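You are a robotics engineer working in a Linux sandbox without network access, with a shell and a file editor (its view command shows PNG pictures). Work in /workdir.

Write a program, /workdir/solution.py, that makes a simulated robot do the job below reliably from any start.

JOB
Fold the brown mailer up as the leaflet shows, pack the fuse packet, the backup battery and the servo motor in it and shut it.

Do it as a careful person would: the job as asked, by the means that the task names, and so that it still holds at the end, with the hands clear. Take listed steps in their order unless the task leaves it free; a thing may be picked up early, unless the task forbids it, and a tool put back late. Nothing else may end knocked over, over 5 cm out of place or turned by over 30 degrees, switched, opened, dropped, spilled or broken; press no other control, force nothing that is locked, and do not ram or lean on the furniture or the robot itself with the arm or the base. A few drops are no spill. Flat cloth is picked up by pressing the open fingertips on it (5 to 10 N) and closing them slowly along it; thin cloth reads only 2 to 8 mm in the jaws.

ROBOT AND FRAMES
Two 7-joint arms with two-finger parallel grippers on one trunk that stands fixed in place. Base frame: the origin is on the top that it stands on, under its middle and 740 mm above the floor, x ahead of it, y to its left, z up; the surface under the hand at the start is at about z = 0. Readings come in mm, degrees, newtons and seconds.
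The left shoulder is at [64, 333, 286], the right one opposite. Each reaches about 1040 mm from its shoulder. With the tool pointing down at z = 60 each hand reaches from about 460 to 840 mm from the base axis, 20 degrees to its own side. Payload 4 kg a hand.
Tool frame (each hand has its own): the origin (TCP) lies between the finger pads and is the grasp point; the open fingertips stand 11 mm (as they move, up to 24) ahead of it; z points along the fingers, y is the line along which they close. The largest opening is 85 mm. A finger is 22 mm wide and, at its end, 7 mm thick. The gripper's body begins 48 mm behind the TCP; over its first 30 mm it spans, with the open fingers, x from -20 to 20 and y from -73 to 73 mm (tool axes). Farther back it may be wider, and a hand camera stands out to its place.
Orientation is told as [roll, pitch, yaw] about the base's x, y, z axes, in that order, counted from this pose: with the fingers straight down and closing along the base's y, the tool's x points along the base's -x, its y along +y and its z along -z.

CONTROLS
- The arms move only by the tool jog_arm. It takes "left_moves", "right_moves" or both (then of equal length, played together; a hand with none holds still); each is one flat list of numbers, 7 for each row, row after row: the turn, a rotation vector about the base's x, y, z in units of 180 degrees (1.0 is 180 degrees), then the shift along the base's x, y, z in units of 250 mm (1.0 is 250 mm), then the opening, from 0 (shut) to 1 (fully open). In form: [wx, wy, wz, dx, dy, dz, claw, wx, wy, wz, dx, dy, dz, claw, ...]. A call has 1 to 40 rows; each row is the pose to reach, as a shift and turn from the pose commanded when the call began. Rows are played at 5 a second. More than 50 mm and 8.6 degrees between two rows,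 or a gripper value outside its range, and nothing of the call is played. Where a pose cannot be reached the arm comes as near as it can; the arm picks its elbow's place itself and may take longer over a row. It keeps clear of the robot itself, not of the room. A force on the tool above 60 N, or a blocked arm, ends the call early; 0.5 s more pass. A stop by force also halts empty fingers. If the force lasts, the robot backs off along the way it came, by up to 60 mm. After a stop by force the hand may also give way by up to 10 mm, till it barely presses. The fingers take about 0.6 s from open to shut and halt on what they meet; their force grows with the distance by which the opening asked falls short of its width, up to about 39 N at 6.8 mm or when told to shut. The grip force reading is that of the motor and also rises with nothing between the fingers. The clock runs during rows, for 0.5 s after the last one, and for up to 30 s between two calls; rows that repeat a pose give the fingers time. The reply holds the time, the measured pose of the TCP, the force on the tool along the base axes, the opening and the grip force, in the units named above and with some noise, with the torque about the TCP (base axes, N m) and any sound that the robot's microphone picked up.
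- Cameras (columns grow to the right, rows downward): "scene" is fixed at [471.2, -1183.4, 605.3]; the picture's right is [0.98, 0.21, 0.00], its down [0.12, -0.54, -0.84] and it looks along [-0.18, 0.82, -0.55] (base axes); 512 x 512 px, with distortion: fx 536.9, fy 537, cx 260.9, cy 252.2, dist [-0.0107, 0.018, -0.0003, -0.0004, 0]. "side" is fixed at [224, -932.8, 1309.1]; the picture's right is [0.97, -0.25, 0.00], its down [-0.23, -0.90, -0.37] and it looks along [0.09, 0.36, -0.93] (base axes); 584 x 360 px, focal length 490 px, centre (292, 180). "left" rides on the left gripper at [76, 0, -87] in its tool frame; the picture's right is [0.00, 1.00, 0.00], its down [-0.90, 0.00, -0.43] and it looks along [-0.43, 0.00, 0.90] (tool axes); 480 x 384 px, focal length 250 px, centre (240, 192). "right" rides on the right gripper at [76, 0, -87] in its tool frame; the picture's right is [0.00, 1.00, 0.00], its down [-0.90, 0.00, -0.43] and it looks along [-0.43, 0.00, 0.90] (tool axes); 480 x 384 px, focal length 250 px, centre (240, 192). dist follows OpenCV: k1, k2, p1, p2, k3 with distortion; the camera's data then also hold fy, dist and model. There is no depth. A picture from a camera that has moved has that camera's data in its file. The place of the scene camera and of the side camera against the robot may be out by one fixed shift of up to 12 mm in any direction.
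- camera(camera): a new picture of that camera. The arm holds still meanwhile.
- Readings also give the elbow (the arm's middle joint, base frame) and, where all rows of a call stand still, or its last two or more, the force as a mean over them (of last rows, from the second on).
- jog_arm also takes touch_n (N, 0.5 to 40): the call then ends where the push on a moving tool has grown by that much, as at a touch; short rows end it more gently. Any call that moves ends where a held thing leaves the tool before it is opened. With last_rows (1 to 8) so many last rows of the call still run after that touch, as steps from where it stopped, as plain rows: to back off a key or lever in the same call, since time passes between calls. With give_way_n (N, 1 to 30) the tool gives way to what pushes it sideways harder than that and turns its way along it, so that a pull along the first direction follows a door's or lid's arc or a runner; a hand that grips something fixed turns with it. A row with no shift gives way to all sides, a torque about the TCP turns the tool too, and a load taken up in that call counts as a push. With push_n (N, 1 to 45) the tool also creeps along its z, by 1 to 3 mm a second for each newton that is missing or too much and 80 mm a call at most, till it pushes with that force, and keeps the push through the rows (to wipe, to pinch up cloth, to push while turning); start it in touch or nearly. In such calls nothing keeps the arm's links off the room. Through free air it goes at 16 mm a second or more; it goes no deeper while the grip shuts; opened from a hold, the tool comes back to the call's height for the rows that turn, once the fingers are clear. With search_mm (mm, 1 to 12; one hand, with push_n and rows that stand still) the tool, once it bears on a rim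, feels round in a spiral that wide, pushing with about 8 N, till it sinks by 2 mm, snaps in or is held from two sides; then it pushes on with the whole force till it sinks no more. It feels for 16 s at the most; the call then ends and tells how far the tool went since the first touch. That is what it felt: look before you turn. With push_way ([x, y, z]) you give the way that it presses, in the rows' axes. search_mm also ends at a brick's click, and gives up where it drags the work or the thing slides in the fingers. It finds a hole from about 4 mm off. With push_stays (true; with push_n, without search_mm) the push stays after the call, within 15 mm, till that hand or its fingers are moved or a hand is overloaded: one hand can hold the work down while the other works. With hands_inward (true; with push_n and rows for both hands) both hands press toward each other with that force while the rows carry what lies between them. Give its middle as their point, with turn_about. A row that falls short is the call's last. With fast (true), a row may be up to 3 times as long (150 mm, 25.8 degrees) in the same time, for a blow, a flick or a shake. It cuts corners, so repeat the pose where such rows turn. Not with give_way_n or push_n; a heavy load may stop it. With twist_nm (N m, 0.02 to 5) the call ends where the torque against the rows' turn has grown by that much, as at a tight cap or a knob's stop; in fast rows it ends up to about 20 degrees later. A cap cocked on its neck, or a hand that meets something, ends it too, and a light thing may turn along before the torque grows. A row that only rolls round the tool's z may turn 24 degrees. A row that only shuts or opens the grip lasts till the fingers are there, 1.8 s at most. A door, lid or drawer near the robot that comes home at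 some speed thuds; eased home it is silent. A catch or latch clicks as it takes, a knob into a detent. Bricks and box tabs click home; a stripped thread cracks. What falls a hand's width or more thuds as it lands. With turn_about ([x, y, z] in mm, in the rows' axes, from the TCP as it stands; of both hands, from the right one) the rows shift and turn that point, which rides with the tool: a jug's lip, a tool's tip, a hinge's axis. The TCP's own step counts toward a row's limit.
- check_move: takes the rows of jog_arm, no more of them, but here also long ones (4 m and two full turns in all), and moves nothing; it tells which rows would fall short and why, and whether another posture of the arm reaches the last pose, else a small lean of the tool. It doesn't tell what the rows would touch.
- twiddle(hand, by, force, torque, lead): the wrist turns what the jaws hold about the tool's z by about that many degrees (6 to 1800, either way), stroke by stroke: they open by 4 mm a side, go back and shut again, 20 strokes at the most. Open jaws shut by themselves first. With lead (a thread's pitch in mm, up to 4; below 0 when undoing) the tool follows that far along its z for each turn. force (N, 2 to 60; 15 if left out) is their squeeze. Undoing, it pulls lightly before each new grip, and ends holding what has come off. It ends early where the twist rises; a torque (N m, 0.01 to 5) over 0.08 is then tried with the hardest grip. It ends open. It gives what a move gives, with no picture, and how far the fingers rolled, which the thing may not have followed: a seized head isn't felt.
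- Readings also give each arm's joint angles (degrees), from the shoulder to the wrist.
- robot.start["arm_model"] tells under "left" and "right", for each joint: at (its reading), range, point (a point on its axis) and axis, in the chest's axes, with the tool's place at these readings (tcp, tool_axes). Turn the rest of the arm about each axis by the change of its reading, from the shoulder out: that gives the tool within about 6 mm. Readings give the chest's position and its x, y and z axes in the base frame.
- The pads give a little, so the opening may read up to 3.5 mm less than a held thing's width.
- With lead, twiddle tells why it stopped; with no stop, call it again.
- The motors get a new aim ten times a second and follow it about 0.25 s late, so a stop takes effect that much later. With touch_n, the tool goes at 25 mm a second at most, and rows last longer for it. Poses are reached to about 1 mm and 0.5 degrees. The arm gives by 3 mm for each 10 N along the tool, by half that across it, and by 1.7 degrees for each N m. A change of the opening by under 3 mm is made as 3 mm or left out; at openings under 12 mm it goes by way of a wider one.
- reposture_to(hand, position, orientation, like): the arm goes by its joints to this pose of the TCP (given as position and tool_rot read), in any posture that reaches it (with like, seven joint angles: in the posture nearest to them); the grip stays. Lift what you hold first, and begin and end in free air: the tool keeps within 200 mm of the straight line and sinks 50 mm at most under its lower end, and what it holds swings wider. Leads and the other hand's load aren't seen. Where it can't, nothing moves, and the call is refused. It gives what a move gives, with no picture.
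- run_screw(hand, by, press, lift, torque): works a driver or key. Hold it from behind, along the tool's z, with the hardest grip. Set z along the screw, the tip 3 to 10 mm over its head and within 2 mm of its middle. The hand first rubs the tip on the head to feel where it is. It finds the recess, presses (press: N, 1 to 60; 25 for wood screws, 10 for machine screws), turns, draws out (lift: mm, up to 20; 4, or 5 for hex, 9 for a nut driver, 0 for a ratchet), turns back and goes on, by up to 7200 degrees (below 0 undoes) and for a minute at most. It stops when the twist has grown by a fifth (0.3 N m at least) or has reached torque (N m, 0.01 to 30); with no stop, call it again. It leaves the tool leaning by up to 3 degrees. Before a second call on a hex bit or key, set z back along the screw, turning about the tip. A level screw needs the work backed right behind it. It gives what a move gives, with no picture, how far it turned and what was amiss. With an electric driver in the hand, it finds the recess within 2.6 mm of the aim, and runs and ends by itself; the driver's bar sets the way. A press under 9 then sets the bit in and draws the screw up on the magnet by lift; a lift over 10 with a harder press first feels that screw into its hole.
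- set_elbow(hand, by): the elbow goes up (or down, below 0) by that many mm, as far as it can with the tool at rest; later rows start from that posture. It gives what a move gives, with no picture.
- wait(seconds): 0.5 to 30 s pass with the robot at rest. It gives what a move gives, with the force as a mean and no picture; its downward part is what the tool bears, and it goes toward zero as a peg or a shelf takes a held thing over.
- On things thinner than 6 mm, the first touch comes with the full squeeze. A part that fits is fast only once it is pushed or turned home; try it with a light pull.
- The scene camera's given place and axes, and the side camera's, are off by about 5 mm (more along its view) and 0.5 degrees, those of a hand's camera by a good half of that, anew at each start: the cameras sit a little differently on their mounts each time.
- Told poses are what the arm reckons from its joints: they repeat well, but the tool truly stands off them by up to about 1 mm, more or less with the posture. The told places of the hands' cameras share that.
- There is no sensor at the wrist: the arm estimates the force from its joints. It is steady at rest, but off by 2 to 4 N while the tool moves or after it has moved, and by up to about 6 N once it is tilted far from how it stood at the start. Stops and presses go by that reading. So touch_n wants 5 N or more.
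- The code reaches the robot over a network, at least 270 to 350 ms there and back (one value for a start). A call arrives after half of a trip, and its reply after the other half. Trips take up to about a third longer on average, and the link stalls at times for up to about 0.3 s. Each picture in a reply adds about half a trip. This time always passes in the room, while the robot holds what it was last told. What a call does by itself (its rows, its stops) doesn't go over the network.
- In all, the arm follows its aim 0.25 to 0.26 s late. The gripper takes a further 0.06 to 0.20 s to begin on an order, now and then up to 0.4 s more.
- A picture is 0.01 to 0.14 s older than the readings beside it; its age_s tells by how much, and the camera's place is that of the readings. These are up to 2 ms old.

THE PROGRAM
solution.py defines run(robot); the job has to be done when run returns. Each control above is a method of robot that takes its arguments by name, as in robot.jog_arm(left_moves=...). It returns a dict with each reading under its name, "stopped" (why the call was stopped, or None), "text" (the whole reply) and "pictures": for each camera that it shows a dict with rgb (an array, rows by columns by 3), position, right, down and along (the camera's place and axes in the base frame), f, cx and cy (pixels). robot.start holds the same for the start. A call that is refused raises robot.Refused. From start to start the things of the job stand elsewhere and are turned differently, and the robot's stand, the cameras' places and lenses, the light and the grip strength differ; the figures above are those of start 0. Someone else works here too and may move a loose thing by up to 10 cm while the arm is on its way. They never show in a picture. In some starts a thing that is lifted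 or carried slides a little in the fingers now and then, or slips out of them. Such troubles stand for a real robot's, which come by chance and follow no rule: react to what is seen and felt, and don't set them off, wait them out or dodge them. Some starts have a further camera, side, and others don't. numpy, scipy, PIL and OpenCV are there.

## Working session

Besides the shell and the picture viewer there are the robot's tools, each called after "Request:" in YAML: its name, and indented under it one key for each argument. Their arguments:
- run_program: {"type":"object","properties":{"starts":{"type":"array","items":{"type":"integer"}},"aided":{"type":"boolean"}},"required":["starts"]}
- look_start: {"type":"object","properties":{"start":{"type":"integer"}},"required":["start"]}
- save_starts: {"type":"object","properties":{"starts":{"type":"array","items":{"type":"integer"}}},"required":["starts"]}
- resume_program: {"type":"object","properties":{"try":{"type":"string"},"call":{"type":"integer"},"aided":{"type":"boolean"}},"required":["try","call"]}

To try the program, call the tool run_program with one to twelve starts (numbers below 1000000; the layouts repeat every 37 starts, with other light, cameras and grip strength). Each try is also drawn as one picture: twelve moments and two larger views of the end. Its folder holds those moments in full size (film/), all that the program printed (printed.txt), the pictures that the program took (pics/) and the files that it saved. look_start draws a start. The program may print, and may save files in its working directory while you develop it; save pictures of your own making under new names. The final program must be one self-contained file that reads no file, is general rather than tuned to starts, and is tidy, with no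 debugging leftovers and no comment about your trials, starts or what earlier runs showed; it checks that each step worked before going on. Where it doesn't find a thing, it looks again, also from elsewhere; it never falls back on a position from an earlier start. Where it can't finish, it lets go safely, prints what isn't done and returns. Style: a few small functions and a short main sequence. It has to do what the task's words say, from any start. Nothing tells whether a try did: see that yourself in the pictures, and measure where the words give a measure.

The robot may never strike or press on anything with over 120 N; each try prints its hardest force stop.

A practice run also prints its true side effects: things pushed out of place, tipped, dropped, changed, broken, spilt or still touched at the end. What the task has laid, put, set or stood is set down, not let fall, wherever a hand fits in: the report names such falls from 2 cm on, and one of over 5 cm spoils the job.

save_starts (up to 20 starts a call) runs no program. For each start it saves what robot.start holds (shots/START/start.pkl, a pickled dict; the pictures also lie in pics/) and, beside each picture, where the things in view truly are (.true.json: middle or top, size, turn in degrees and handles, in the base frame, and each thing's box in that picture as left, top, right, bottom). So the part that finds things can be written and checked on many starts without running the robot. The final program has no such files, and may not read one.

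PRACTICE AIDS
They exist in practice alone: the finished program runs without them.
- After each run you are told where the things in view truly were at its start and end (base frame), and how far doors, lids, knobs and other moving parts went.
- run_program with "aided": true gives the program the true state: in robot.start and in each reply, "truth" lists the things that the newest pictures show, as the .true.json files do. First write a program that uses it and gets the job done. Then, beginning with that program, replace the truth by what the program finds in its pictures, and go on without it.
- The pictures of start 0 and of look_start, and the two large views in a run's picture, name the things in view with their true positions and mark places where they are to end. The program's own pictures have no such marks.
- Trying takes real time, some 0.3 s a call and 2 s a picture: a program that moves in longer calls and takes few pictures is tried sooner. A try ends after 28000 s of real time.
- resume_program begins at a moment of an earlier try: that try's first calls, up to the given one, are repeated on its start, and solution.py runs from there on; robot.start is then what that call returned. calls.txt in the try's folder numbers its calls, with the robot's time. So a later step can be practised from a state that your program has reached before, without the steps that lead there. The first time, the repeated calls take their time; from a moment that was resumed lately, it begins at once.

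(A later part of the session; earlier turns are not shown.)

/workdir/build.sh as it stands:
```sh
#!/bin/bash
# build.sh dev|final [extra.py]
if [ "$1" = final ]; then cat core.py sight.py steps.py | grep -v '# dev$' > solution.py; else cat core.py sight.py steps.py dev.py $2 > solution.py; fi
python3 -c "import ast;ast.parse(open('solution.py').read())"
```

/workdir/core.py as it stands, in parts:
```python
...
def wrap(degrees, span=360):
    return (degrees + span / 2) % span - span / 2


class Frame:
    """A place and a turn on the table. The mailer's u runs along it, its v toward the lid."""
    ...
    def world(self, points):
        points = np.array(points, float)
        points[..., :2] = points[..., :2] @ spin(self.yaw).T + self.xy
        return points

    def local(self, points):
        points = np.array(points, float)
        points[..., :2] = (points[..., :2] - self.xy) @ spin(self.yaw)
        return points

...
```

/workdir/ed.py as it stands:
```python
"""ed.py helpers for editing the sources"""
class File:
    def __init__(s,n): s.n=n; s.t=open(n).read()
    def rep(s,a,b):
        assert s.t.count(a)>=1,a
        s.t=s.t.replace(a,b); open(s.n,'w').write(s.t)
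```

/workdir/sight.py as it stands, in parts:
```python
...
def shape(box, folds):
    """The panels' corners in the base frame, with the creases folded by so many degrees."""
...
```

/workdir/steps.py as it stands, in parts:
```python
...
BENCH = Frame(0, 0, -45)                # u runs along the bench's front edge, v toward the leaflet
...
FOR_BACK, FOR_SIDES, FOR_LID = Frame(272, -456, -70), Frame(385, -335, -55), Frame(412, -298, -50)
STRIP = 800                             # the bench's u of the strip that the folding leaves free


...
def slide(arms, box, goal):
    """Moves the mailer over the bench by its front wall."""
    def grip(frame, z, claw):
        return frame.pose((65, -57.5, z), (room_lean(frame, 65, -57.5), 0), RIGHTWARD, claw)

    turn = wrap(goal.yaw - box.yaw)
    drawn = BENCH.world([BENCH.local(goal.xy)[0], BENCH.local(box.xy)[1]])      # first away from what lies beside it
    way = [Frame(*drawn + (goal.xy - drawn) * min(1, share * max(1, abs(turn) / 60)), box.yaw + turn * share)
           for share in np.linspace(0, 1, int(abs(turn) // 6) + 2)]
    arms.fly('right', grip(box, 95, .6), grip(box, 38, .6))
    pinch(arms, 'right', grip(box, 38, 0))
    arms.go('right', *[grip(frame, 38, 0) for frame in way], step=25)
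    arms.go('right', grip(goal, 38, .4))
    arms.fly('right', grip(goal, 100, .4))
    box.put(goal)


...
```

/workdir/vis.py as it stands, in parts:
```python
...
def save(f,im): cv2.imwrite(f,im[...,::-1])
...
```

Request:
resume_program:
  try: "runs/073_start46"
  call: 48
  aided: true

```text
start 46: the program ran to its end; ended at 133 s after 9 calls; force stops 0; side effects: spares mailer front is still touched; picture: runs/082_start46/film.png
truly, at the start (base frame, mm): brown mailer middle [307.0, -325.0, 2.0], turned 74.0 degrees; fuse packet middle [594.0, -437.0, 9.0], turned -83.0 degrees; brown mailer inside top [303.0, -324.0, 3.0], turned 74.0 degrees; backup battery middle [504.0, -503.0, 9.0], turned -132.0 degrees; servo motor middle [550.0, -596.0, 9.0], turned -3.0 degrees; leaflet middle [593.0, -135.0, 133.0], turned -45.0 degrees; brown mailer left front ear middle [358.0, -465.0, 2.0], turned to 0.0 degrees (shut 90.0, open 0.0); brown mailer left inner wall middle [253.0, -517.0, 2.0], turned to 0.0 degrees (shut 90.0, open 0.0); brown mailer right inner wall middle [361.0, -134.0, 2.0], turned to 0.0 degrees (shut 90.0, open 0.0); brown mailer left wall top middle [262.0, -484.0, 2.0], turned to 0.0 degrees (shut 90.0, open 0.0); brown mailer left outer wall middle [271.0, -450.0, 2.0], turned to -0.0 degrees (shut 90.0, open 0.0); model arm hand middle [820.0, -682.0, 270.0], turned to -0.0 degrees (shut -15.0, open 90.0); brown mailer right wall top middle [352.0, -167.0, 2.0], turned to 0.0 degrees (shut 90.0, open 0.0); brown mailer right front ear middle [424.0, -233.0, 2.0], turned to 0.0 degrees (shut 90.0, open 0.0); model arm forearm middle [820.0, -670.0, 213.0], turned to -0.0 degrees (shut -15.0, open 95.0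); brown mailer right outer wall middle [342.0, -200.0, 2.0], turned to -0.0 degrees (shut 90.0, open 0.0)
truly, at the end (base frame, mm): brown mailer middle [377.0, -399.0, 2.0], turned 74.0 degrees; fuse packet middle [646.0, -487.0, 9.0], turned -135.0 degrees; brown mailer inside top [373.0, -398.0, 3.0], turned 74.0 degrees; backup battery middle [485.0, -648.0, 9.0], turned -135.0 degrees; servo motor middle [550.0, -596.0, 9.0], turned -3.0 degrees; brown mailer right front ear middle [471.0, -301.0, 32.0], turned to -12.9 degrees (shut 90.0, open 0.0); brown mailer front wall middle [432.0, -415.0, 33.0], turned to 90.2 degrees (shut 90.0, open 0.0); brown mailer right outer wall middle [413.0, -274.0, 2.0], turned to 0.4 degrees (shut 90.0, open 0.0); brown mailer right wall top middle [422.0, -241.0, 2.0], turned to 0.0 degrees (shut 90.0, open 0.0); brown mailer right inner wall middle [432.0, -208.0, 2.0], turned to 0.0 degrees (shut 90.0, open 0.0); brown mailer right back ear middle [326.0, -259.0, 2.0], turned to 0.3 degrees (shut 90.0, open 0.0); brown mailer back wall middle [291.0, -375.0, 2.0], turned to -0.0 degrees (shut 90.0, open 0.0); brown mailer left front ear middle [405.0, -532.0, 33.0], turned to -12.9 degrees (shut 90.0, open 0.0); brown mailer right lid wing middle [237.0, -245.0, 2.0], turned to 0.1 degrees (shut 90.0, open 0.0); brown mailer left outer wall middle [341.0, -524.0, 3.0], turned to 0.1 degrees (shut 90.0, open 0.0); pink cloth middle [146.0, -24.0, 17.0], its own corners [[87.0, -79.0, 1.0], [165.0, -61.0, 1.0], [229.0, 74.0, 1.0], [116.0, 59.0, 6.0]], 26% lying open
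truly, parts that move: brown mailer left front ear turns from 90 (shut) to 0 (open) degrees: 0 at the start, -27.9 to 0 on the way, -12.9 at the end; brown mailer left inner wall turns from 90 (shut) to 0 (open) degrees: 0 at the start, 0 to 0 on the way, -0 at the end; brown mailer right inner wall turns from 90 (shut) to 0 (open) degrees: 0 at the start, 0 to 0 on the way, 0 at the end; brown mailer left wall top turns from 90 (shut) to 0 (open) degrees: 0 at the start, 0 to 0 on the way, -0 at the end; brown mailer left outer wall turns from 90 (shut) to 0 (open) degrees: -0 at the start, -0 to 0.1 on the way, 0.1 at the end; model arm hand turns from -15 (shut) to 90 (open) degrees: -0 at the start, -0 to -0 on the way, -0 at the end; brown mailer right wall top turns from 90 (shut) to 0 (open) degrees: 0 at the start, 0 to 0 on the way, 0 at the end; brown mailer right front ear turns from 90 (shut) to 0 (open) degrees: 0 at the start, -12.9 to 0 on the way, -12.9 at the end
```

```bash
cd /workdir && cat runs/082_start46/log.txt | cut -c1-200; python3 - <<'E'
from PIL import Image
W=Image.new('RGB',(1200,800))
for i,t in enumerate(['0','15','35','68','100']):
    im=Image.open('runs/082_start46/s_%s.png'%t).convert('RGB').crop((310,40,470,200)).resize((400,400),Image.LANCZOS)
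    W.paste(im,(i%3*400,i//3*400))
W.save('v/a.png')
E
```

```text
0 [('brown mailer', [306.0, -324.0, 2.0]), ('pink cloth', [146.0, -24.0, 17.0])]
15 [('brown mailer', [317.0, -339.0, 2.0]), ('pink cloth', [146.0, -24.0, 17.0])]
35 [('brown mailer', [331.0, -353.0, 2.0]), ('pink cloth', [146.0, -24.0, 17.0])]
68 [('brown mailer', [354.0, -377.0, 2.0]), ('pink cloth', [146.0, -24.0, 17.0])]
100 [('brown mailer', [377.0, -399.0, 2.0]), ('pink cloth', [146.0, -24.0, 17.0])]
```

View /workdir/v/a.png

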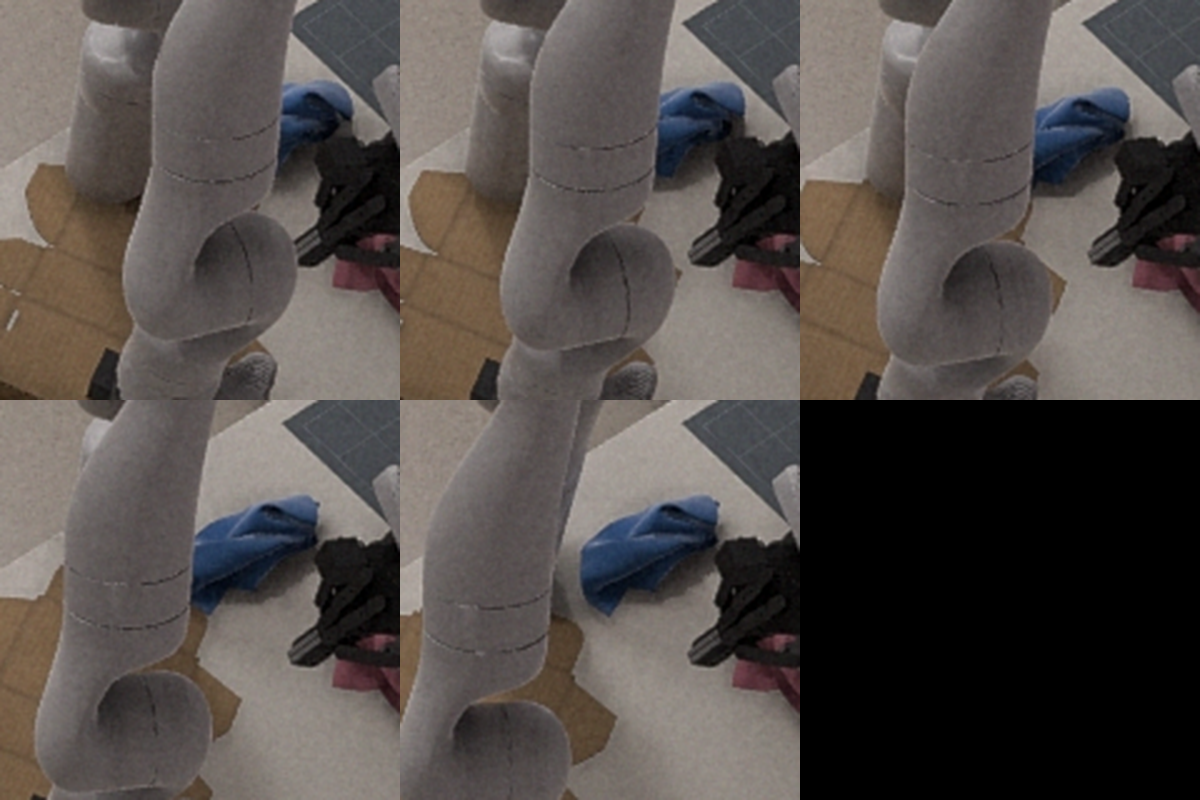

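```bash
cd /workdir && python3 - <<'E'
from ed import File
s=File('steps.py')
s.rep('''    turn = wrap(goal.yaw - box.yaw)
    drawn = BENCH.world([BENCH.local(goal.xy)[0], BENCH.local(box.xy)[1]])      # first away from what lies beside it
    way = [Frame(*drawn + (goal.xy - drawn) * min(1, share * max(1, abs(turn) / 60)), box.yaw + turn * share)
           for share in np.linspace(0, 1, int(abs(turn) // 6) + 2)]
''','''    def on_the_way(share):
        frame = Frame(*drawn + (goal.xy - drawn) * min(1, share * max(1, abs(turn) / 60)), box.yaw + turn * share)
        short = CLUTTER - BENCH.local(np.vstack(shape(frame, box.folds)))[:, 0].min()
        return Frame(*frame.xy + BENCH.way(max(0, short), 0), frame.yaw)

    turn = wrap(goal.yaw - box.yaw)
    drawn = BENCH.world([BENCH.local(goal.xy)[0], BENCH.local(box.xy)[1]])
    way = [on_the_way(share) for share in np.linspace(0, 1, int(abs(turn) // 6) + 2)]
''')
s.rep('''    """Moves the mailer over the bench by its front wall."""''','''    """Moves the mailer over the bench by its front wall: first away from the clutter, then round to goal."""''')
s.rep('''STRIP = 800                             # the bench's u of the strip that the folding leaves free
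''','''CLUTTER = 265                           # the bench's u up to which the mailer might catch on other things
STRIP = 800                             # the bench's u of the strip that the folding leaves free
''')
E
./build.sh dev; time python3 allfake.py 2>/dev/null > allfake.out; grep -v "after shut\|after astride\|after latched" allfake.out | cut -c1-200 | head -60
```

```text
== 0 [321.0, -348.0] 25.0
   t 686
== 1 [245.0, -408.0] -59.0
   t 687
== 2 [230.0, -425.0] -40.0
   t 689
== 3 [330.0, -442.0] -62.0
   t 677
== 4 [225.0, -430.0] -64.0
   t 684
== 5 [290.0, -469.0] -39.0
   t 671
== 6 [333.0, -456.0] -7.0
   t 676
== 7 [287.0, -407.0] -14.0
   t 673
== 8 [239.0, -465.0] -50.0
   t 670
== 9 [307.0, -325.0] 74.0
   t 664
== 10 [251.0, -466.0] -28.0
   t 676
== 11 [296.0, -397.0] -71.0
   t 644
== 12 [271.0, -450.0] -71.0
   t 680
== 13 [239.0, -376.0] -50.0
   t 686
== 14 [242.0, -384.0] -37.0
   t 688
== 15 [276.0, -401.0] -35.0
   t 670
== 16 [234.0, -447.0] -56.0
   t 687
== 17 [399.0, -441.0] 44.0
   t 649
== 18 [350.0, -473.0] -28.0
   t 678
== 19 [269.0, -439.0] -44.0
   t 672
== 20 [237.0, -415.0] -39.0
   t 671
== 21 [245.0, -422.0] -63.0
   t 680
== 22 [256.0, -378.0] -34.0
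   t 687
== 23 [223.0, -398.0] -44.0
   t 690
== 24 [335.0, -355.0] 25.0
   t 677
== 25 [328.0, -403.0] 15.0
   t 675
== 26 [321.0, -451.0] -46.0
   t 676
== 27 [250.0, -416.0] -73.0
   t 684
== 28 [250.0, -396.0] -22.0
   t 685
== 29 [288.0, -367.0] -17.0
   t 679
real	2m53.652s
user	2m53.487s
sys	0m0.160s
```

```bash
cd /workdir && grep -v "after shut\|after astride\|after latched" allfake.out | cut -c1-200 | tail -16
```

```text
== 29 [288.0, -367.0] -17.0
   t 679
== 30 [275.0, -420.0] -44.0
   t 671
== 31 [228.0, -396.0] -50.0
   t 684
== 32 [275.0, -456.0] -42.0
   t 660
== 33 [318.0, -444.0] -69.0
   t 623
== 34 [260.0, -393.0] -45.0
   t 692
== 35 [311.0, -368.0] 79.0
   t 664
== 36 [311.0, -337.0] 26.0
   t 647
```

Request:
run_program:
  starts: [46,83,9,71,72,73,51]
  aided: true

```text
start 46: the program ran to its end; ended at 902 s after 353 calls; force stops 0; side effects: screen cloth was pushed out of place; picture: runs/083_start46/film.png
truly, at the start (base frame, mm): brown mailer middle [307.0, -325.0, 2.0], turned 74.0 degrees; fuse packet middle [594.0, -437.0, 9.0], turned -83.0 degrees; brown mailer inside top [303.0, -324.0, 3.0], turned 74.0 degrees; backup battery middle [504.0, -503.0, 9.0], turned -132.0 degrees; servo motor middle [550.0, -596.0, 9.0], turned -3.0 degrees; leaflet middle [593.0, -135.0, 133.0], turned -45.0 degrees; brown mailer left front ear middle [358.0, -465.0, 2.0], turned to 0.0 degrees (shut 90.0, open 0.0); brown mailer left inner wall middle [253.0, -517.0, 2.0], turned to 0.0 degrees (shut 90.0, open 0.0); brown mailer right inner wall middle [361.0, -134.0, 2.0], turned to 0.0 degrees (shut 90.0, open 0.0); brown mailer left wall top middle [262.0, -484.0, 2.0], turned to 0.0 degrees (shut 90.0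, open 0.0); brown mailer left outer wall middle [271.0, -450.0, 2.0], turned to -0.0 degrees (shut 90.0, open 0.0); model arm hand middle [820.0, -682.0, 270.0], turned to -0.0 degrees (shut -15.0, open 90.0); brown mailer right wall top middle [352.0, -167.0, 2.0], turned to 0.0 degrees (shut 90.0, open 0.0); brown mailer right front ear middle [424.0, -233.0, 2.0], turned to 0.0 degrees (shut 90.0, open 0.0); model arm forearm middle [820.0, -670.0, 213.0], turned to -0.0 degrees (shut -15.0, open 95.0); brown mailer right outer wall middle [342.0, -200.0, 2.0], turned to -0.0 degrees (shut 90.0, open 0.0)
truly, at the end (base frame, mm): brown mailer middle [417.0, -293.0, 2.0], turned -49.0 degrees; fuse packet middle [645.0, -487.0, 9.0], turned -135.0 degrees; brown mailer inside top [420.0, -290.0, 4.0], turned -49.0 degrees; backup battery middle [489.0, -644.0, 9.0], turned -134.0 degrees; servo motor middle [550.0, -596.0, 9.0], turned -3.0 degrees; pink cloth middle [146.0, -24.0, 17.0], its own corners [[87.0, -79.0, 1.0], [165.0, -61.0, 1.0], [229.0, 74.0, 1.0], [116.0, 59.0, 6.0]], 26% lying open; brown mailer tuck flap middle [468.0, -251.0, 205.0], turned to 0.5 degrees (shut 90.0, open 0.0); brown mailer left lid wing middle [393.0, -169.0, 122.0], turned to -1.4 degrees (shut 90.0, open 0.0); brown mailer right lid wing middle [536.0, -337.0, 121.0], turned to -0.2 degrees (shut 90.0, open 0.0); brown mailer right wall top middle [479.0, -365.0, 65.0], turned to 75.5 degrees (shut 90.0, open 0.0); brown mailer right front ear middle [454.0, -386.0, 32.0], turned to 89.5 degrees (shut 90.0, open 0.0); brown mailer left wall top middle [348.0, -213.0, 68.0], turned to 53.1 degrees (shut 90.0, open 0.0); brown mailer lid middle [464.0, -253.0, 121.0],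 turned to -1.6 degrees (shut 90.0, open 0.0); brown mailer right inner wall middle [476.0, -362.0, 35.0], turned to 103.7 degrees (shut 90.0, open 0.0); brown mailer right outer wall middle [481.0, -368.0, 33.0], turned to 89.7 degrees (shut 90.0, open 0.0); brown mailer front wall middle [373.0, -331.0, 33.0], turned to 89.7 degrees (shut 90.0, open 0.0)
truly, parts that move: brown mailer left front ear turns from 90 (shut) to 0 (open) degrees: 0 at the start, -23.2 to 151.6 on the way, 89.4 at the end; brown mailer left inner wall turns from 90 (shut) to 0 (open) degrees: 0 at the start, 0 to 125.6 on the way, 69.8 at the end; brown mailer right inner wall turns from 90 (shut) to 0 (open) degrees: 0 at the start, 0 to 125.3 on the way, 103.7 at the end; brown mailer left wall top turns from 90 (shut) to 0 (open) degrees: 0 at the start, -0.2 to 67.8 on the way, 53.1 at the end; brown mailer left outer wall turns from 90 (shut) to 0 (open) degrees: -0 at the start, -0.1 to 88.5 on the way, 81.3 at the end; model arm hand turns from -15 (shut) to 90 (open) degrees: -0 at the start, -0 to -0 on the way, -0 at the end; brown mailer right wall top turns from 90 (shut) to 0 (open) degrees: 0 at the start, -2.3 to 79.6 on the way, 75.5 at the end; brown mailer right front ear turns from 90 (shut) to 0 (open) degrees: 0 at the start, -23.2 to 151.9 on the way, 89.5 at the end
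Not done: locking the left wall, and what follows (a hand was held up (stopped in row 9 (right hand): the arm was blocked; the commanded pose is now the measured one))

start 83: the program ran to its end; ended at 443 s after 198 calls; force stops 0; side effects: screen cloth was pushed out of place; picture: runs/083_start83/film.png
truly, at the start (base frame, mm): brown mailer middle [307.0, -325.0, 2.0], turned 74.0 degrees; fuse packet middle [594.0, -437.0, 9.0], turned -83.0 degrees; brown mailer inside top [303.0, -324.0, 3.0], turned 74.0 degrees; backup battery middle [504.0, -503.0, 9.0], turned -132.0 degrees; servo motor middle [550.0, -596.0, 9.0], turned -3.0 degrees; brown mailer left front ear middle [358.0, -465.0, 2.0], turned to 0.0 degrees (shut 90.0, open 0.0); brown mailer left wall top middle [262.0, -484.0, 2.0], turned to 0.0 degrees (shut 90.0, open 0.0); brown mailer left inner wall middle [253.0, -517.0, 2.0], turned to 0.0 degrees (shut 90.0, open 0.0); brown mailer left outer wall middle [271.0, -450.0, 2.0], turned to -0.0 degrees (shut 90.0, open 0.0); brown mailer front wall middle [392.0, -350.0, 2.0], turned to 0.0 degrees (shut 90.0, open 0.0); leaflet middle [593.0, -135.0, 133.0], turned -45.0 degrees; brown mailer right inner wall middle [361.0, -134.0, 2.0], turned to 0.0 degrees (shut 90.0, open 0.0); brown mailer right wall top middle [352.0, -167.0, 2.0], turned to 0.0 degrees (shut 90.0, open 0.0); brown mailer left back ear middle [190.0, -417.0, 2.0], turned to -0.0 degrees (shut 90.0, open 0.0); brown mailer right outer wall middle [342.0, -200.0, 2.0], turned to -0.0 degrees (shut 90.0, open 0.0); brown mailer right front ear middle [424.0, -233.0, 2.0], turned to 0.0 degrees (shut 90.0, open 0.0)
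truly, at the end (base frame, mm): brown mailer middle [271.0, -452.0, 2.0], turned -70.0 degrees; fuse packet middle [647.0, -485.0, 9.0], turned -135.0 degrees; brown mailer inside top [274.0, -450.0, 3.0], turned -70.0 degrees; backup battery middle [488.0, -643.0, 9.0], turned -135.0 degrees; servo motor middle [550.0, -596.0, 9.0], turned -3.0 degrees; pink cloth middle [146.0, -24.0, 17.0], its own corners [[87.0, -79.0, 1.0], [165.0, -61.0, 1.0], [229.0, 74.0, 1.0], [116.0, 59.0, 6.0]], 26% lying open; brown mailer right back ear middle [394.0, -535.0, 2.0], turned to 1.0 degrees (shut 90.0, open 0.0); brown mailer right front ear middle [252.0, -587.0, 31.0], turned to -10.1 degrees (shut 90.0, open 0.0); brown mailer back wall middle [354.0, -421.0, 2.0], turned to -0.0 degrees (shut 90.0, open 0.0); brown mailer front wall middle [215.0, -472.0, 33.0], turned to 85.9 degrees (shut 90.0, open 0.0); brown mailer right outer wall middle [315.0, -574.0, 2.0], turned to 0.0 degrees (shut 90.0, open 0.0); brown mailer right lid wing middle [475.0, -495.0, 2.0], turned to 1.0 degrees (shut 90.0, open 0.0); brown mailer right wall top middle [327.0, -607.0, 2.0], turned to 0.0 degrees (shut 90.0, open 0.0); brown mailer lid middle [436.0, -391.0, 2.0], turned to 0.0 degrees (shut 90.0, open 0.0); brown mailer right inner wall middle [339.0, -639.0, 2.0], turned to -0.0 degrees (shut 90.0, open 0.0); brown mailer left inner wall middle [202.0, -265.0, 2.0], turned to 0.0 degrees (shut 90.0, open 0.0)
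truly, parts that move: brown mailer left front ear turns from 90 (shut) to 0 (open) degrees: 0 at the start, -23.9 to 0 on the way, -10.1 at the end; brown mailer left wall top turns from 90 (shut) to 0 (open) degrees: 0 at the start, 0 to 1.4 on the way, 1.3 at the end; brown mailer left inner wall turns from 90 (shut) to 0 (open) degrees: 0 at the start, 0 to 0.1 on the way, 0 at the end; brown mailer left outer wall turns from 90 (shut) to 0 (open) degrees: -0 at the start, -0.1 to 0.1 on the way, -0 at the end; brown mailer front wall turns from 90 (shut) to 0 (open) degrees: 0 at the start, 0 to 145.1 on the way, 85.9 at the end; brown mailer right inner wall turns from 90 (shut) to 0 (open) degrees: 0 at the start, 0 to 0 on the way, -0 at the end; brown mailer right wall top turns from 90 (shut) to 0 (open) degrees: 0 at the start, 0 to 0 on the way, 0 at the end; brown mailer left back ear turns from 90 (shut) to 0 (open) degrees: -0 at the start, -0 to 0.2 on the way, 0.2 at the end
Not done: raising the back wall, and what follows (the mailer does not look as it should)

start 9: the program ran to its end; ended at 471 s after 173 calls; force stops 0; side effects: screen cloth was pushed out of place; picture: runs/083_start9/film.png
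truly, at the start (base frame, mm): brown mailer middle [307.0, -325.0, 2.0], turned 74.0 degrees; fuse packet middle [594.0, -437.0, 9.0], turned -83.0 degrees; brown mailer inside top [303.0, -324.0, 3.0], turned 74.0 degrees; backup battery middle [504.0, -503.0, 9.0], turned -132.0 degrees; servo motor middle [550.0, -596.0, 9.0], turned -3.0 degrees; leaflet middle [593.0, -135.0, 133.0], turned -45.0 degrees; brown mailer left front ear middle [358.0, -465.0, 2.0], turned to 0.0 degrees (shut 90.0, open 0.0); brown mailer front wall middle [392.0, -350.0, 2.0], turned to 0.0 degrees (shut 90.0, open 0.0); brown mailer left outer wall middle [271.0, -450.0, 2.0], turned to -0.0 degrees (shut 90.0, open 0.0); brown mailer left wall top middle [262.0, -484.0, 2.0], turned to 0.0 degrees (shut 90.0, open 0.0); brown mailer left inner wall middle [253.0, -517.0, 2.0], turned to 0.0 degrees (shut 90.0, open 0.0); brown mailer right inner wall middle [361.0, -134.0, 2.0], turned to 0.0 degrees (shut 90.0, open 0.0); brown mailer right front ear middle [424.0, -233.0, 2.0], turned to 0.0 degrees (shut 90.0, open 0.0); brown mailer right wall top middle [352.0, -167.0, 2.0], turned to 0.0 degrees (shut 90.0, open 0.0); brown mailer left back ear middle [190.0, -417.0, 2.0], turned to -0.0 degrees (shut 90.0, open 0.0); brown mailer back wall middle [221.0, -301.0, 2.0], turned to 0.1 degrees (shut 90.0, open 0.0)
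truly, at the end (base frame, mm): brown mailer middle [270.0, -455.0, 2.0], turned -71.0 degrees; fuse packet middle [645.0, -486.0, 9.0], turned -135.0 degrees; brown mailer inside top [273.0, -453.0, 3.0], turned -71.0 degrees; backup battery middle [488.0, -643.0, 9.0], turned -135.0 degrees; servo motor middle [550.0, -596.0, 9.0], turned -3.0 degrees; pink cloth middle [146.0, -24.0, 17.0], its own corners [[87.0, -79.0, 1.0], [165.0, -61.0, 1.0], [229.0, 74.0, 1.0], [116.0, 59.0, 6.0]], 26% lying open; brown mailer right back ear middle [391.0, -541.0, 2.0], turned to 0.9 degrees (shut 90.0, open 0.0); brown mailer right front ear middle [247.0, -589.0, 31.0], turned to -10.8 degrees (shut 90.0, open 0.0); brown mailer back wall middle [354.0, -426.0, 2.0], turned to 0.0 degrees (shut 90.0, open 0.0); brown mailer front wall middle [213.0, -474.0, 33.0], turned to 86.0 degrees (shut 90.0, open 0.0); brown mailer right lid wing middle [473.0, -502.0, 2.0], turned to 1.0 degrees (shut 90.0, open 0.0); brown mailer right outer wall middle [311.0, -578.0, 2.0], turned to 0.0 degrees (shut 90.0, open 0.0); brown mailer right wall top middle [323.0, -611.0, 2.0], turned to -0.0 degrees (shut 90.0, open 0.0); brown mailer lid middle [437.0, -398.0, 2.0], turned to -0.0 degrees (shut 90.0, open 0.0); brown mailer right inner wall middle [334.0, -643.0, 2.0], turned to -0.0 degrees (shut 90.0, open 0.0); brown mailer left inner wall middle [206.0, -266.0, 2.0], turned to -0.1 degrees (shut 90.0, open 0.0)
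truly, parts that move: brown mailer left front ear turns from 90 (shut) to 0 (open) degrees: 0 at the start, -25.1 to 0 on the way, -10.8 at the end; brown mailer front wall turns from 90 (shut) to 0 (open) degrees: 0 at the start, 0 to 145.5 on the way, 86 at the end; brown mailer left outer wall turns from 90 (shut) to 0 (open) degrees: -0 at the start, -0.1 to 0.1 on the way, -0 at the end; brown mailer left wall top turns from 90 (shut) to 0 (open) degrees: 0 at the start, -0.1 to 1.2 on the way, 1.2 at the end; brown mailer left inner wall turns from 90 (shut) to 0 (open) degrees: 0 at the start, -0.1 to 0 on the way, -0.1 at the end; brown mailer right inner wall turns from 90 (shut) to 0 (open) degrees: 0 at the start, 0 to 0 on the way, -0 at the end; brown mailer right front ear turns from 90 (shut) to 0 (open) degrees: 0 at the start, -11 to 0 on the way, -10.8 at the end; brown mailer right wall top turns from 90 (shut) to 0 (open) degrees: 0 at the start, 0 to 0 on the way, -0 at the end
Not done: raising the back wall, and what follows (it would not stay)

start 71: the program ran to its end; ended at 795 s after 322 calls; force stops 0; side effects: none; picture: runs/083_start71/film.png
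truly, at the start (base frame, mm): brown mailer middle [260.0, -393.0, 2.0], turned -45.0 degrees; fuse packet middle [322.0, -622.0, 9.0], turned -34.0 degrees; brown mailer inside top [263.0, -391.0, 3.0], turned -45.0 degrees; backup battery middle [526.0, -482.0, 9.0], turned 154.0 degrees; servo motor middle [428.0, -667.0, 9.0], turned -36.0 degrees; leaflet middle [558.0, -112.0, 133.0], turned -48.0 degrees; brown mailer tuck flap middle [444.0, -209.0, 2.0], turned to -0.0 degrees (shut 90.0, open 0.0); brown mailer right wall top middle [376.0, -510.0, 2.0], turned to 0.0 degrees (shut 90.0, open 0.0); brown mailer right inner wall middle [401.0, -534.0, 2.0], turned to 0.0 degrees (shut 90.0, open 0.0); brown mailer right outer wall middle [352.0, -485.0, 2.0], turned to -0.0 degrees (shut 90.0, open 0.0); brown mailer left lid wing middle [307.0, -190.0, 2.0], turned to 0.0 degrees (shut 90.0, open 0.0); brown mailer lid middle [385.0, -269.0, 2.0], turned to -0.0 degrees (shut 90.0, open 0.0); brown mailer right back ear middle [407.0, -417.0, 2.0], turned to 0.0 degrees (shut 90.0, open 0.0); brown mailer right front ear middle [283.0, -541.0, 2.0], turned to -0.0 degrees (shut 90.0, open 0.0); brown mailer right lid wing middle [463.0, -346.0, 2.0], turned to 0.0 degrees (shut 90.0, open 0.0); brown mailer back wall middle [323.0, -330.0, 2.0], turned to -0.0 degrees (shut 90.0, open 0.0)
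truly, at the end (base frame, mm): brown mailer middle [405.0, -308.0, 2.0], turned -49.0 degrees; fuse packet middle [371.0, -267.0, 12.0], turned -141.0 degrees; backup battery middle [441.0, -346.0, 12.0], turned 41.0 degrees; servo motor middle [414.0, -303.0, 12.0], turned -139.0 degrees; pink cloth middle [146.0, -24.0, 17.0], its own corners [[87.0, -79.0, 1.0], [165.0, -61.0, 1.0], [229.0, 74.0, 1.0], [116.0, 59.0, 6.0]], 26% lying open; brown mailer right wall top middle [467.0, -380.0, 65.0], turned to 87.2 degrees (shut 90.0, open 0.0); brown mailer right front ear middle [443.0, -401.0, 32.0], turned to 89.5 degrees (shut 90.0, open 0.0); brown mailer right lid wing middle [461.0, -371.0, 39.0], turned to 95.2 degrees (shut 90.0, open 0.0); brown mailer lid middle [405.0, -308.0, 62.0], turned to 91.2 degrees (shut 90.0, open 0.0); brown mailer right outer wall middle [469.0, -382.0, 33.0], turned to 89.6 degrees (shut 90.0, open 0.0); brown mailer right inner wall middle [465.0, -377.0, 34.0], turned to 92.2 degrees (shut 90.0, open 0.0); brown mailer front wall middle [361.0, -346.0, 33.0], turned to 89.2 degrees (shut 90.0, open 0.0); brown mailer tuck flap middle [363.0, -344.0, 32.0], turned to 88.4 degrees (shut 90.0, open 0.0); brown mailer left wall top middle [342.0, -236.0, 64.0], turned to 92.7 degrees (shut 90.0, open 0.0); brown mailer right back ear middle [491.0, -359.0, 31.0], turned to 89.5 degrees (shut 90.0, open 0.0); blue cloth middle [-11.0, -152.0, 23.0], its own corners [[-11.0, -145.0, 1.0], [40.0, -192.0, 1.0], [78.0, -187.0, 3.0], [-72.0, -102.0, 16.0]], 18% lying open
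truly, parts that move: brown mailer tuck flap turns from 90 (shut) to 0 (open) degrees: -0 at the start, -0 to 115.7 on the way, 88.4 at the end; brown mailer right wall top turns from 90 (shut) to 0 (open) degrees: 0 at the start, 0 to 89.3 on the way, 87.2 at the end; brown mailer right inner wall turns from 90 (shut) to 0 (open) degrees: 0 at the start, 0 to 126.6 on the way, 92.2 at the end; brown mailer right outer wall turns from 90 (shut) to 0 (open) degrees: -0 at the start, -0.1 to 90.5 on the way, 89.6 at the end; brown mailer left lid wing turns from 90 (shut) to 0 (open) degrees: 0 at the start, -8.9 to 172 on the way, 97.9 at the end; brown mailer lid turns from 90 (shut) to 0 (open) degrees: -0 at the start, -8.9 to 91.2 on the way, 91.2 at the end; brown mailer right back ear turns from 90 (shut) to 0 (open) degrees: 0 at the start, -40.1 to 143.6 on the way, 89.5 at the end; brown mailer right front ear turns from 90 (shut) to 0 (open) degrees: -0 at the start, -13.8 to 151 on the way, 89.5 at the end

start 72: the program ran to its end; ended at 737 s after 303 calls; force stops 0; side effects: none; picture: runs/083_start72/film.png
truly, at the start (base frame, mm): brown mailer middle [311.0, -368.0, 2.0], turned 79.0 degrees; fuse packet middle [536.0, -481.0, 9.0], turned -110.0 degrees; brown mailer inside top [307.0, -368.0, 3.0], turned 79.0 degrees; backup battery middle [640.0, -520.0, 9.0], turned 40.0 degrees; servo motor middle [411.0, -607.0, 9.0], turned -174.0 degrees; brown mailer left front ear middle [373.0, -504.0, 2.0], turned to -0.0 degrees (shut 90.0, open 0.0); brown mailer front wall middle [398.0, -386.0, 2.0], turned to 0.0 degrees (shut 90.0, open 0.0); brown mailer left outer wall middle [286.0, -496.0, 2.0], turned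 to -0.0 degrees (shut 90.0, open 0.0); brown mailer left wall top middle [279.0, -530.0, 2.0], turned to 0.0 degrees (shut 90.0, open 0.0); brown mailer right front ear middle [420.0, -267.0, 2.0], turned to -0.0 degrees (shut 90.0, open 0.0); brown mailer left inner wall middle [272.0, -564.0, 2.0], turned to 0.0 degrees (shut 90.0, open 0.0); brown mailer right inner wall middle [350.0, -173.0, 2.0], turned to 0.0 degrees (shut 90.0, open 0.0); brown mailer left back ear middle [201.0, -469.0, 2.0], turned to 0.0 degrees (shut 90.0, open 0.0); brown mailer back wall middle [223.0, -351.0, 2.0], turned to -0.0 degrees (shut 90.0, open 0.0); brown mailer right outer wall middle [336.0, -241.0, 2.0], turned to -0.0 degrees (shut 90.0, open 0.0); brown mailer right wall top middle [343.0, -207.0, 2.0], turned to 0.0 degrees (shut 90.0, open 0.0)
truly, at the end (base frame, mm): brown mailer middle [421.0, -299.0, 2.0], turned -49.0 degrees; fuse packet middle [384.0, -258.0, 12.0], turned -139.0 degrees; brown mailer inside top [424.0, -296.0, 3.0], turned -49.0 degrees; backup battery middle [454.0, -338.0, 12.0], turned 41.0 degrees; servo motor middle [428.0, -295.0, 12.0], turned -141.0 degrees; pink cloth middle [146.0, -24.0, 17.0], its own corners [[87.0, -79.0, 1.0], [165.0, -61.0, 1.0], [229.0, 74.0, 1.0], [116.0, 59.0, 6.0]], 26% lying open; brown mailer right wall top middle [483.0, -371.0, 65.0], turned to 87.4 degrees (shut 90.0, open 0.0); brown mailer right front ear middle [459.0, -392.0, 32.0], turned to 89.5 degrees (shut 90.0, open 0.0); brown mailer right lid wing middle [478.0, -363.0, 39.0], turned to 93.2 degrees (shut 90.0, open 0.0); brown mailer lid middle [421.0, -299.0, 62.0], turned to 91.2 degrees (shut 90.0, open 0.0); brown mailer front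 wall middle [377.0, -337.0, 33.0], turned to 89.2 degrees (shut 90.0, open 0.0); brown mailer tuck flap middle [380.0, -335.0, 32.0], turned to 88.4 degrees (shut 90.0, open 0.0); brown mailer right outer wall middle [486.0, -374.0, 33.0], turned to 89.6 degrees (shut 90.0, open 0.0); brown mailer right inner wall middle [481.0, -368.0, 34.0], turned to 91.9 degrees (shut 90.0, open 0.0); brown mailer left wall top middle [359.0, -227.0, 65.0], turned to 84.8 degrees (shut 90.0, open 0.0); blue cloth middle [-11.0, -152.0, 23.0], its own corners [[-11.0, -145.0, 1.0], [40.0, -192.0, 1.0], [78.0, -187.0, 3.0], [-72.0, -102.0, 16.0]], 18% lying open
truly, parts that move: brown mailer left front ear turns from 90 (shut) to 0 (open) degrees: -0 at the start, -21.3 to 153.1 on the way, 90 at the end; brown mailer front wall turns from 90 (shut) to 0 (open) degrees: 0 at the start, 0 to 144.1 on the way, 89.2 at the end; brown mailer left outer wall turns from 90 (shut) to 0 (open) degrees: -0 at the start, -0.1 to 90.5 on the way, 90.4 at the end; brown mailer left wall top turns from 90 (shut) to 0 (open) degrees: 0 at the start, -0.1 to 87.3 on the way, 84.8 at the end; brown mailer right front ear turns from 90 (shut) to 0 (open) degrees: -0 at the start, -21.3 to 148.4 on the way, 89.5 at the end; brown mailer left inner wall turns from 90 (shut) to 0 (open) degrees: 0 at the start, -0.1 to 134.7 on the way, 94.5 at the end; brown mailer right inner wall turns from 90 (shut) to 0 (open) degrees: 0 at the start, 0 to 126.1 on the way, 91.9 at the end; brown mailer left back ear turns from 90 (shut) to 0 (open) degrees: 0 at the start, -31.5 to 142.2 on the way, 90 at the end

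start 73: the program ran to its end; ended at 697 s after 287 calls; force stops 0; side effects: none; picture: runs/083_start73/film.png
truly, at the start (base frame, mm): brown mailer middle [311.0, -337.0, 2.0], turned 26.0 degrees; fuse packet middle [531.0, -622.0, 9.0], turned 84.0 degrees; brown mailer inside top [309.0, -333.0, 3.0], turned 26.0 degrees; backup battery middle [638.0, -518.0, 9.0], turned 108.0 degrees; servo motor middle [343.0, -548.0, 9.0], turned 61.0 degrees; brown mailer right lid wing middle [333.0, -129.0, 2.0], turned to -0.0 degrees (shut 90.0, open 0.0); leaflet middle [593.0, -135.0, 133.0], turned -45.0 degrees; brown mailer front wall middle [350.0, -416.0, 2.0], turned to 0.0 degrees (shut 90.0, open 0.0); brown mailer right back ear middle [381.0, -205.0, 2.0], turned to -0.0 degrees (shut 90.0, open 0.0); brown mailer right front ear middle [458.0, -363.0, 2.0], turned to 0.0 degrees (shut 90.0, open 0.0); brown mailer tuck flap middle [197.0, -103.0, 2.0], turned to 0.0 degrees (shut 90.0, open 0.0); brown mailer lid middle [234.0, -178.0, 2.0], turned to 0.2 degrees (shut 90.0, open 0.0); brown mailer left front ear middle [241.0, -468.0, 2.0], turned to -0.0 degrees (shut 90.0, open 0.0); pink cloth middle [146.0, -24.0, 17.0], its own corners [[87.0, -79.0, 1.0], [165.0, -61.0, 1.0], [229.0, 74.0, 1.0], [116.0, 59.0, 6.0]], 26% lying open; brown mailer back wall middle [272.0, -256.0, 2.0], turned to 0.1 degrees (shut 90.0, open 0.0); brown mailer right wall top middle [459.0, -265.0, 2.0], turned to -0.0 degrees (shut 90.0, open 0.0)
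truly, at the end (base frame, mm): brown mailer middle [422.0, -298.0, 2.0], turned -50.0 degrees; fuse packet middle [384.0, -257.0, 12.0], turned 41.0 degrees; backup battery middle [453.0, -337.0, 12.0], turned 39.0 degrees; servo motor middle [411.0, -302.0, 12.0], turned 39.0 degrees; pink cloth middle [145.0, -23.0, 16.0], its own corners [[89.0, -79.0, 1.0], [162.0, -58.0, 1.0], [229.0, 74.0, 1.0], [116.0, 60.0, 6.0]], 27% lying open; brown mailer right wall top middle [483.0, -372.0, 65.0], turned to 87.0 degrees (shut 90.0, open 0.0); brown mailer right lid wing middle [477.0, -364.0, 39.0], turned to 93.6 degrees (shut 90.0, open 0.0); brown mailer lid middle [422.0, -298.0, 62.0], turned to 91.2 degrees (shut 90.0, open 0.0); brown mailer front wall middle [378.0, -335.0, 33.0], turned to 89.2 degrees (shut 90.0, open 0.0); brown mailer right outer wall middle [485.0, -374.0, 33.0], turned to 89.6 degrees (shut 90.0, open 0.0); brown mailer right inner wall middle [480.0, -369.0, 34.0], turned to 92.3 degrees (shut 90.0, open 0.0); brown mailer tuck flap middle [380.0, -333.0, 32.0], turned to 88.4 degrees (shut 90.0, open 0.0); brown mailer left wall top middle [361.0, -225.0, 64.0], turned to 92.6 degrees (shut 90.0, open 0.0); blue cloth middle [-11.0, -152.0, 23.0], its own corners [[-11.0, -145.0, 1.0], [40.0, -192.0, 1.0], [78.0, -187.0, 3.0], [-72.0, -102.0, 16.0]], 18% lying open; brown mailer left outer wall middle [359.0, -222.0, 33.0], turned to 89.6 degrees (shut 90.0, open 0.0); brown mailer left front ear middle [337.0, -246.0, 32.0], turned to 89.5 degrees (shut 90.0, open 0.0)
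truly, parts that move: brown mailer right lid wing turns from 90 (shut) to 0 (open) degrees: -0 at the start, -0.3 to 169.3 on the way, 93.6 at the end; brown mailer front wall turns from 90 (shut) to 0 (open) degrees: 0 at the start, 0 to 147.5 on the way, 89.2 at the end; brown mailer right back ear turns from 90 (shut) to 0 (open) degrees: -0 at the start, -34.4 to 147.8 on the way, 89.5 at the end; brown mailer right front ear turns from 90 (shut) to 0 (open) degrees: 0 at the start, -29.6 to 152.7 on the way, 89.5 at the end; brown mailer tuck flap turns from 90 (shut) to 0 (open) degrees: 0 at the start, 0 to 127.4 on the way, 88.4 at the end; brown mailer lid turns from 90 (shut) to 0 (open) degrees: 0.2 at the start, -11.7 to 91.2 on the way, 91.2 at the end; brown mailer left front ear turns from 90 (shut) to 0 (open) degrees: -0 at the start, -29.6 to 149 on the way, 89.5 at the end; brown mailer back wall turns from 90 (shut) to 0 (open) degrees: 0.1 at the start, 0 to 149.8 on the way, 91.2 at the end

start 51: the program ran to its end; ended at 650 s after 280 calls; force stops 0; side effects: none; picture: runs/083_start51/film.png
truly, at the start (base frame, mm): brown mailer middle [242.0, -384.0, 2.0], turned -37.0 degrees; fuse packet middle [429.0, -658.0, 9.0], turned 7.0 degrees; brown mailer inside top [245.0, -381.0, 3.0], turned -37.0 degrees; backup battery middle [511.0, -369.0, 9.0], turned -111.0 degrees; servo motor middle [329.0, -632.0, 9.0], turned -10.0 degrees; brown mailer right inner wall middle [401.0, -504.0, 2.0], turned to 0.0 degrees (shut 90.0, open 0.0); brown mailer right wall top middle [374.0, -483.0, 2.0], turned to 0.0 degrees (shut 90.0, open 0.0); brown mailer right outer wall middle [346.0, -462.0, 2.0], turned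 to -0.0 degrees (shut 90.0, open 0.0); brown mailer right back ear middle [391.0, -387.0, 2.0], turned to 0.0 degrees (shut 90.0, open 0.0); brown mailer right front ear middle [285.0, -526.0, 2.0], turned to -0.0 degrees (shut 90.0, open 0.0); brown mailer right lid wing middle [437.0, -309.0, 2.0], turned to 0.0 degrees (shut 90.0, open 0.0); leaflet middle [585.0, -159.0, 133.0], turned -47.0 degrees; brown mailer back wall middle [296.0, -313.0, 2.0], turned to -0.0 degrees (shut 90.0, open 0.0); brown mailer tuck flap middle [400.0, -176.0, 2.0], turned to -0.0 degrees (shut 90.0, open 0.0); brown mailer front wall middle [189.0, -454.0, 2.0], turned to 0.0 degrees (shut 90.0, open 0.0); brown mailer left lid wing middle [261.0, -176.0, 2.0], turned to 0.0 degrees (shut 90.0, open 0.0)
truly, at the end (base frame, mm): brown mailer middle [412.0, -305.0, 2.0], turned -52.0 degrees; fuse packet middle [376.0, -261.0, 12.0], turned 38.0 degrees; brown mailer inside top [415.0, -302.0, 3.0], turned -52.0 degrees; backup battery middle [446.0, -343.0, 12.0], turned -141.0 degrees; servo motor middle [419.0, -299.0, 12.0], turned -142.0 degrees; brown mailer tuck flap middle [460.0, -267.0, 204.0], turned to 0.9 degrees (shut 90.0, open 0.0); brown mailer right lid wing middle [493.0, -349.0, 121.0], turned to 97.2 degrees (shut 90.0, open 0.0); pink cloth middle [146.0, -24.0, 17.0], its own corners [[87.0, -79.0, 1.0], [165.0, -61.0, 1.0], [229.0, 74.0, 1.0], [116.0, 59.0, 6.0]], 26% lying open; brown mailer right wall top middle [471.0, -380.0, 65.0], turned to 85.5 degrees (shut 90.0, open 0.0); brown mailer left lid wing middle [391.0, -181.0, 121.0], turned to 0.1 degrees (shut 90.0, open 0.0); brown mailer lid middle [459.0, -268.0, 120.0], turned to -0.5 degrees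 (shut 90.0, open 0.0); brown mailer right outer wall middle [473.0, -382.0, 33.0], turned to 89.6 degrees (shut 90.0, open 0.0); brown mailer right inner wall middle [469.0, -377.0, 34.0], turned to 93.8 degrees (shut 90.0, open 0.0); brown mailer front wall middle [367.0, -340.0, 33.0], turned to 89.6 degrees (shut 90.0, open 0.0); brown mailer left wall top middle [354.0, -230.0, 64.0], turned to 93.0 degrees (shut 90.0, open 0.0); brown mailer right back ear middle [496.0, -360.0, 32.0], turned to 89.5 degrees (shut 90.0, open 0.0)
truly, parts that move: brown mailer right inner wall turns from 90 (shut) to 0 (open) degrees: 0 at the start, 0 to 126.2 on the way, 93.8 at the end; brown mailer right wall top turns from 90 (shut) to 0 (open) degrees: 0 at the start, -1.4 to 87.1 on the way, 85.5 at the end; brown mailer right outer wall turns from 90 (shut) to 0 (open) degrees: -0 at the start, -0 to 90.5 on the way, 89.6 at the end; brown mailer right back ear turns from 90 (shut) to 0 (open) degrees: 0 at the start, -32.7 to 149.9 on the way, 89.5 at the end; brown mailer right front ear turns from 90 (shut) to 0 (open) degrees: -0 at the start, -17.5 to 149.6 on the way, 89.5 at the end; brown mailer right lid wing turns from 90 (shut) to 0 (open) degrees: 0 at the start, -1.1 to 171.1 on the way, 97.2 at the end; brown mailer back wall turns from 90 (shut) to 0 (open) degrees: -0 at the start, -0 to 149.4 on the way, 89.4 at the end; brown mailer tuck flap turns from 90 (shut) to 0 (open) degrees: -0 at the start, -0 to 8.3 on the way, 0.9 at the end
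Not done: a hand was held up (out of reach)
```

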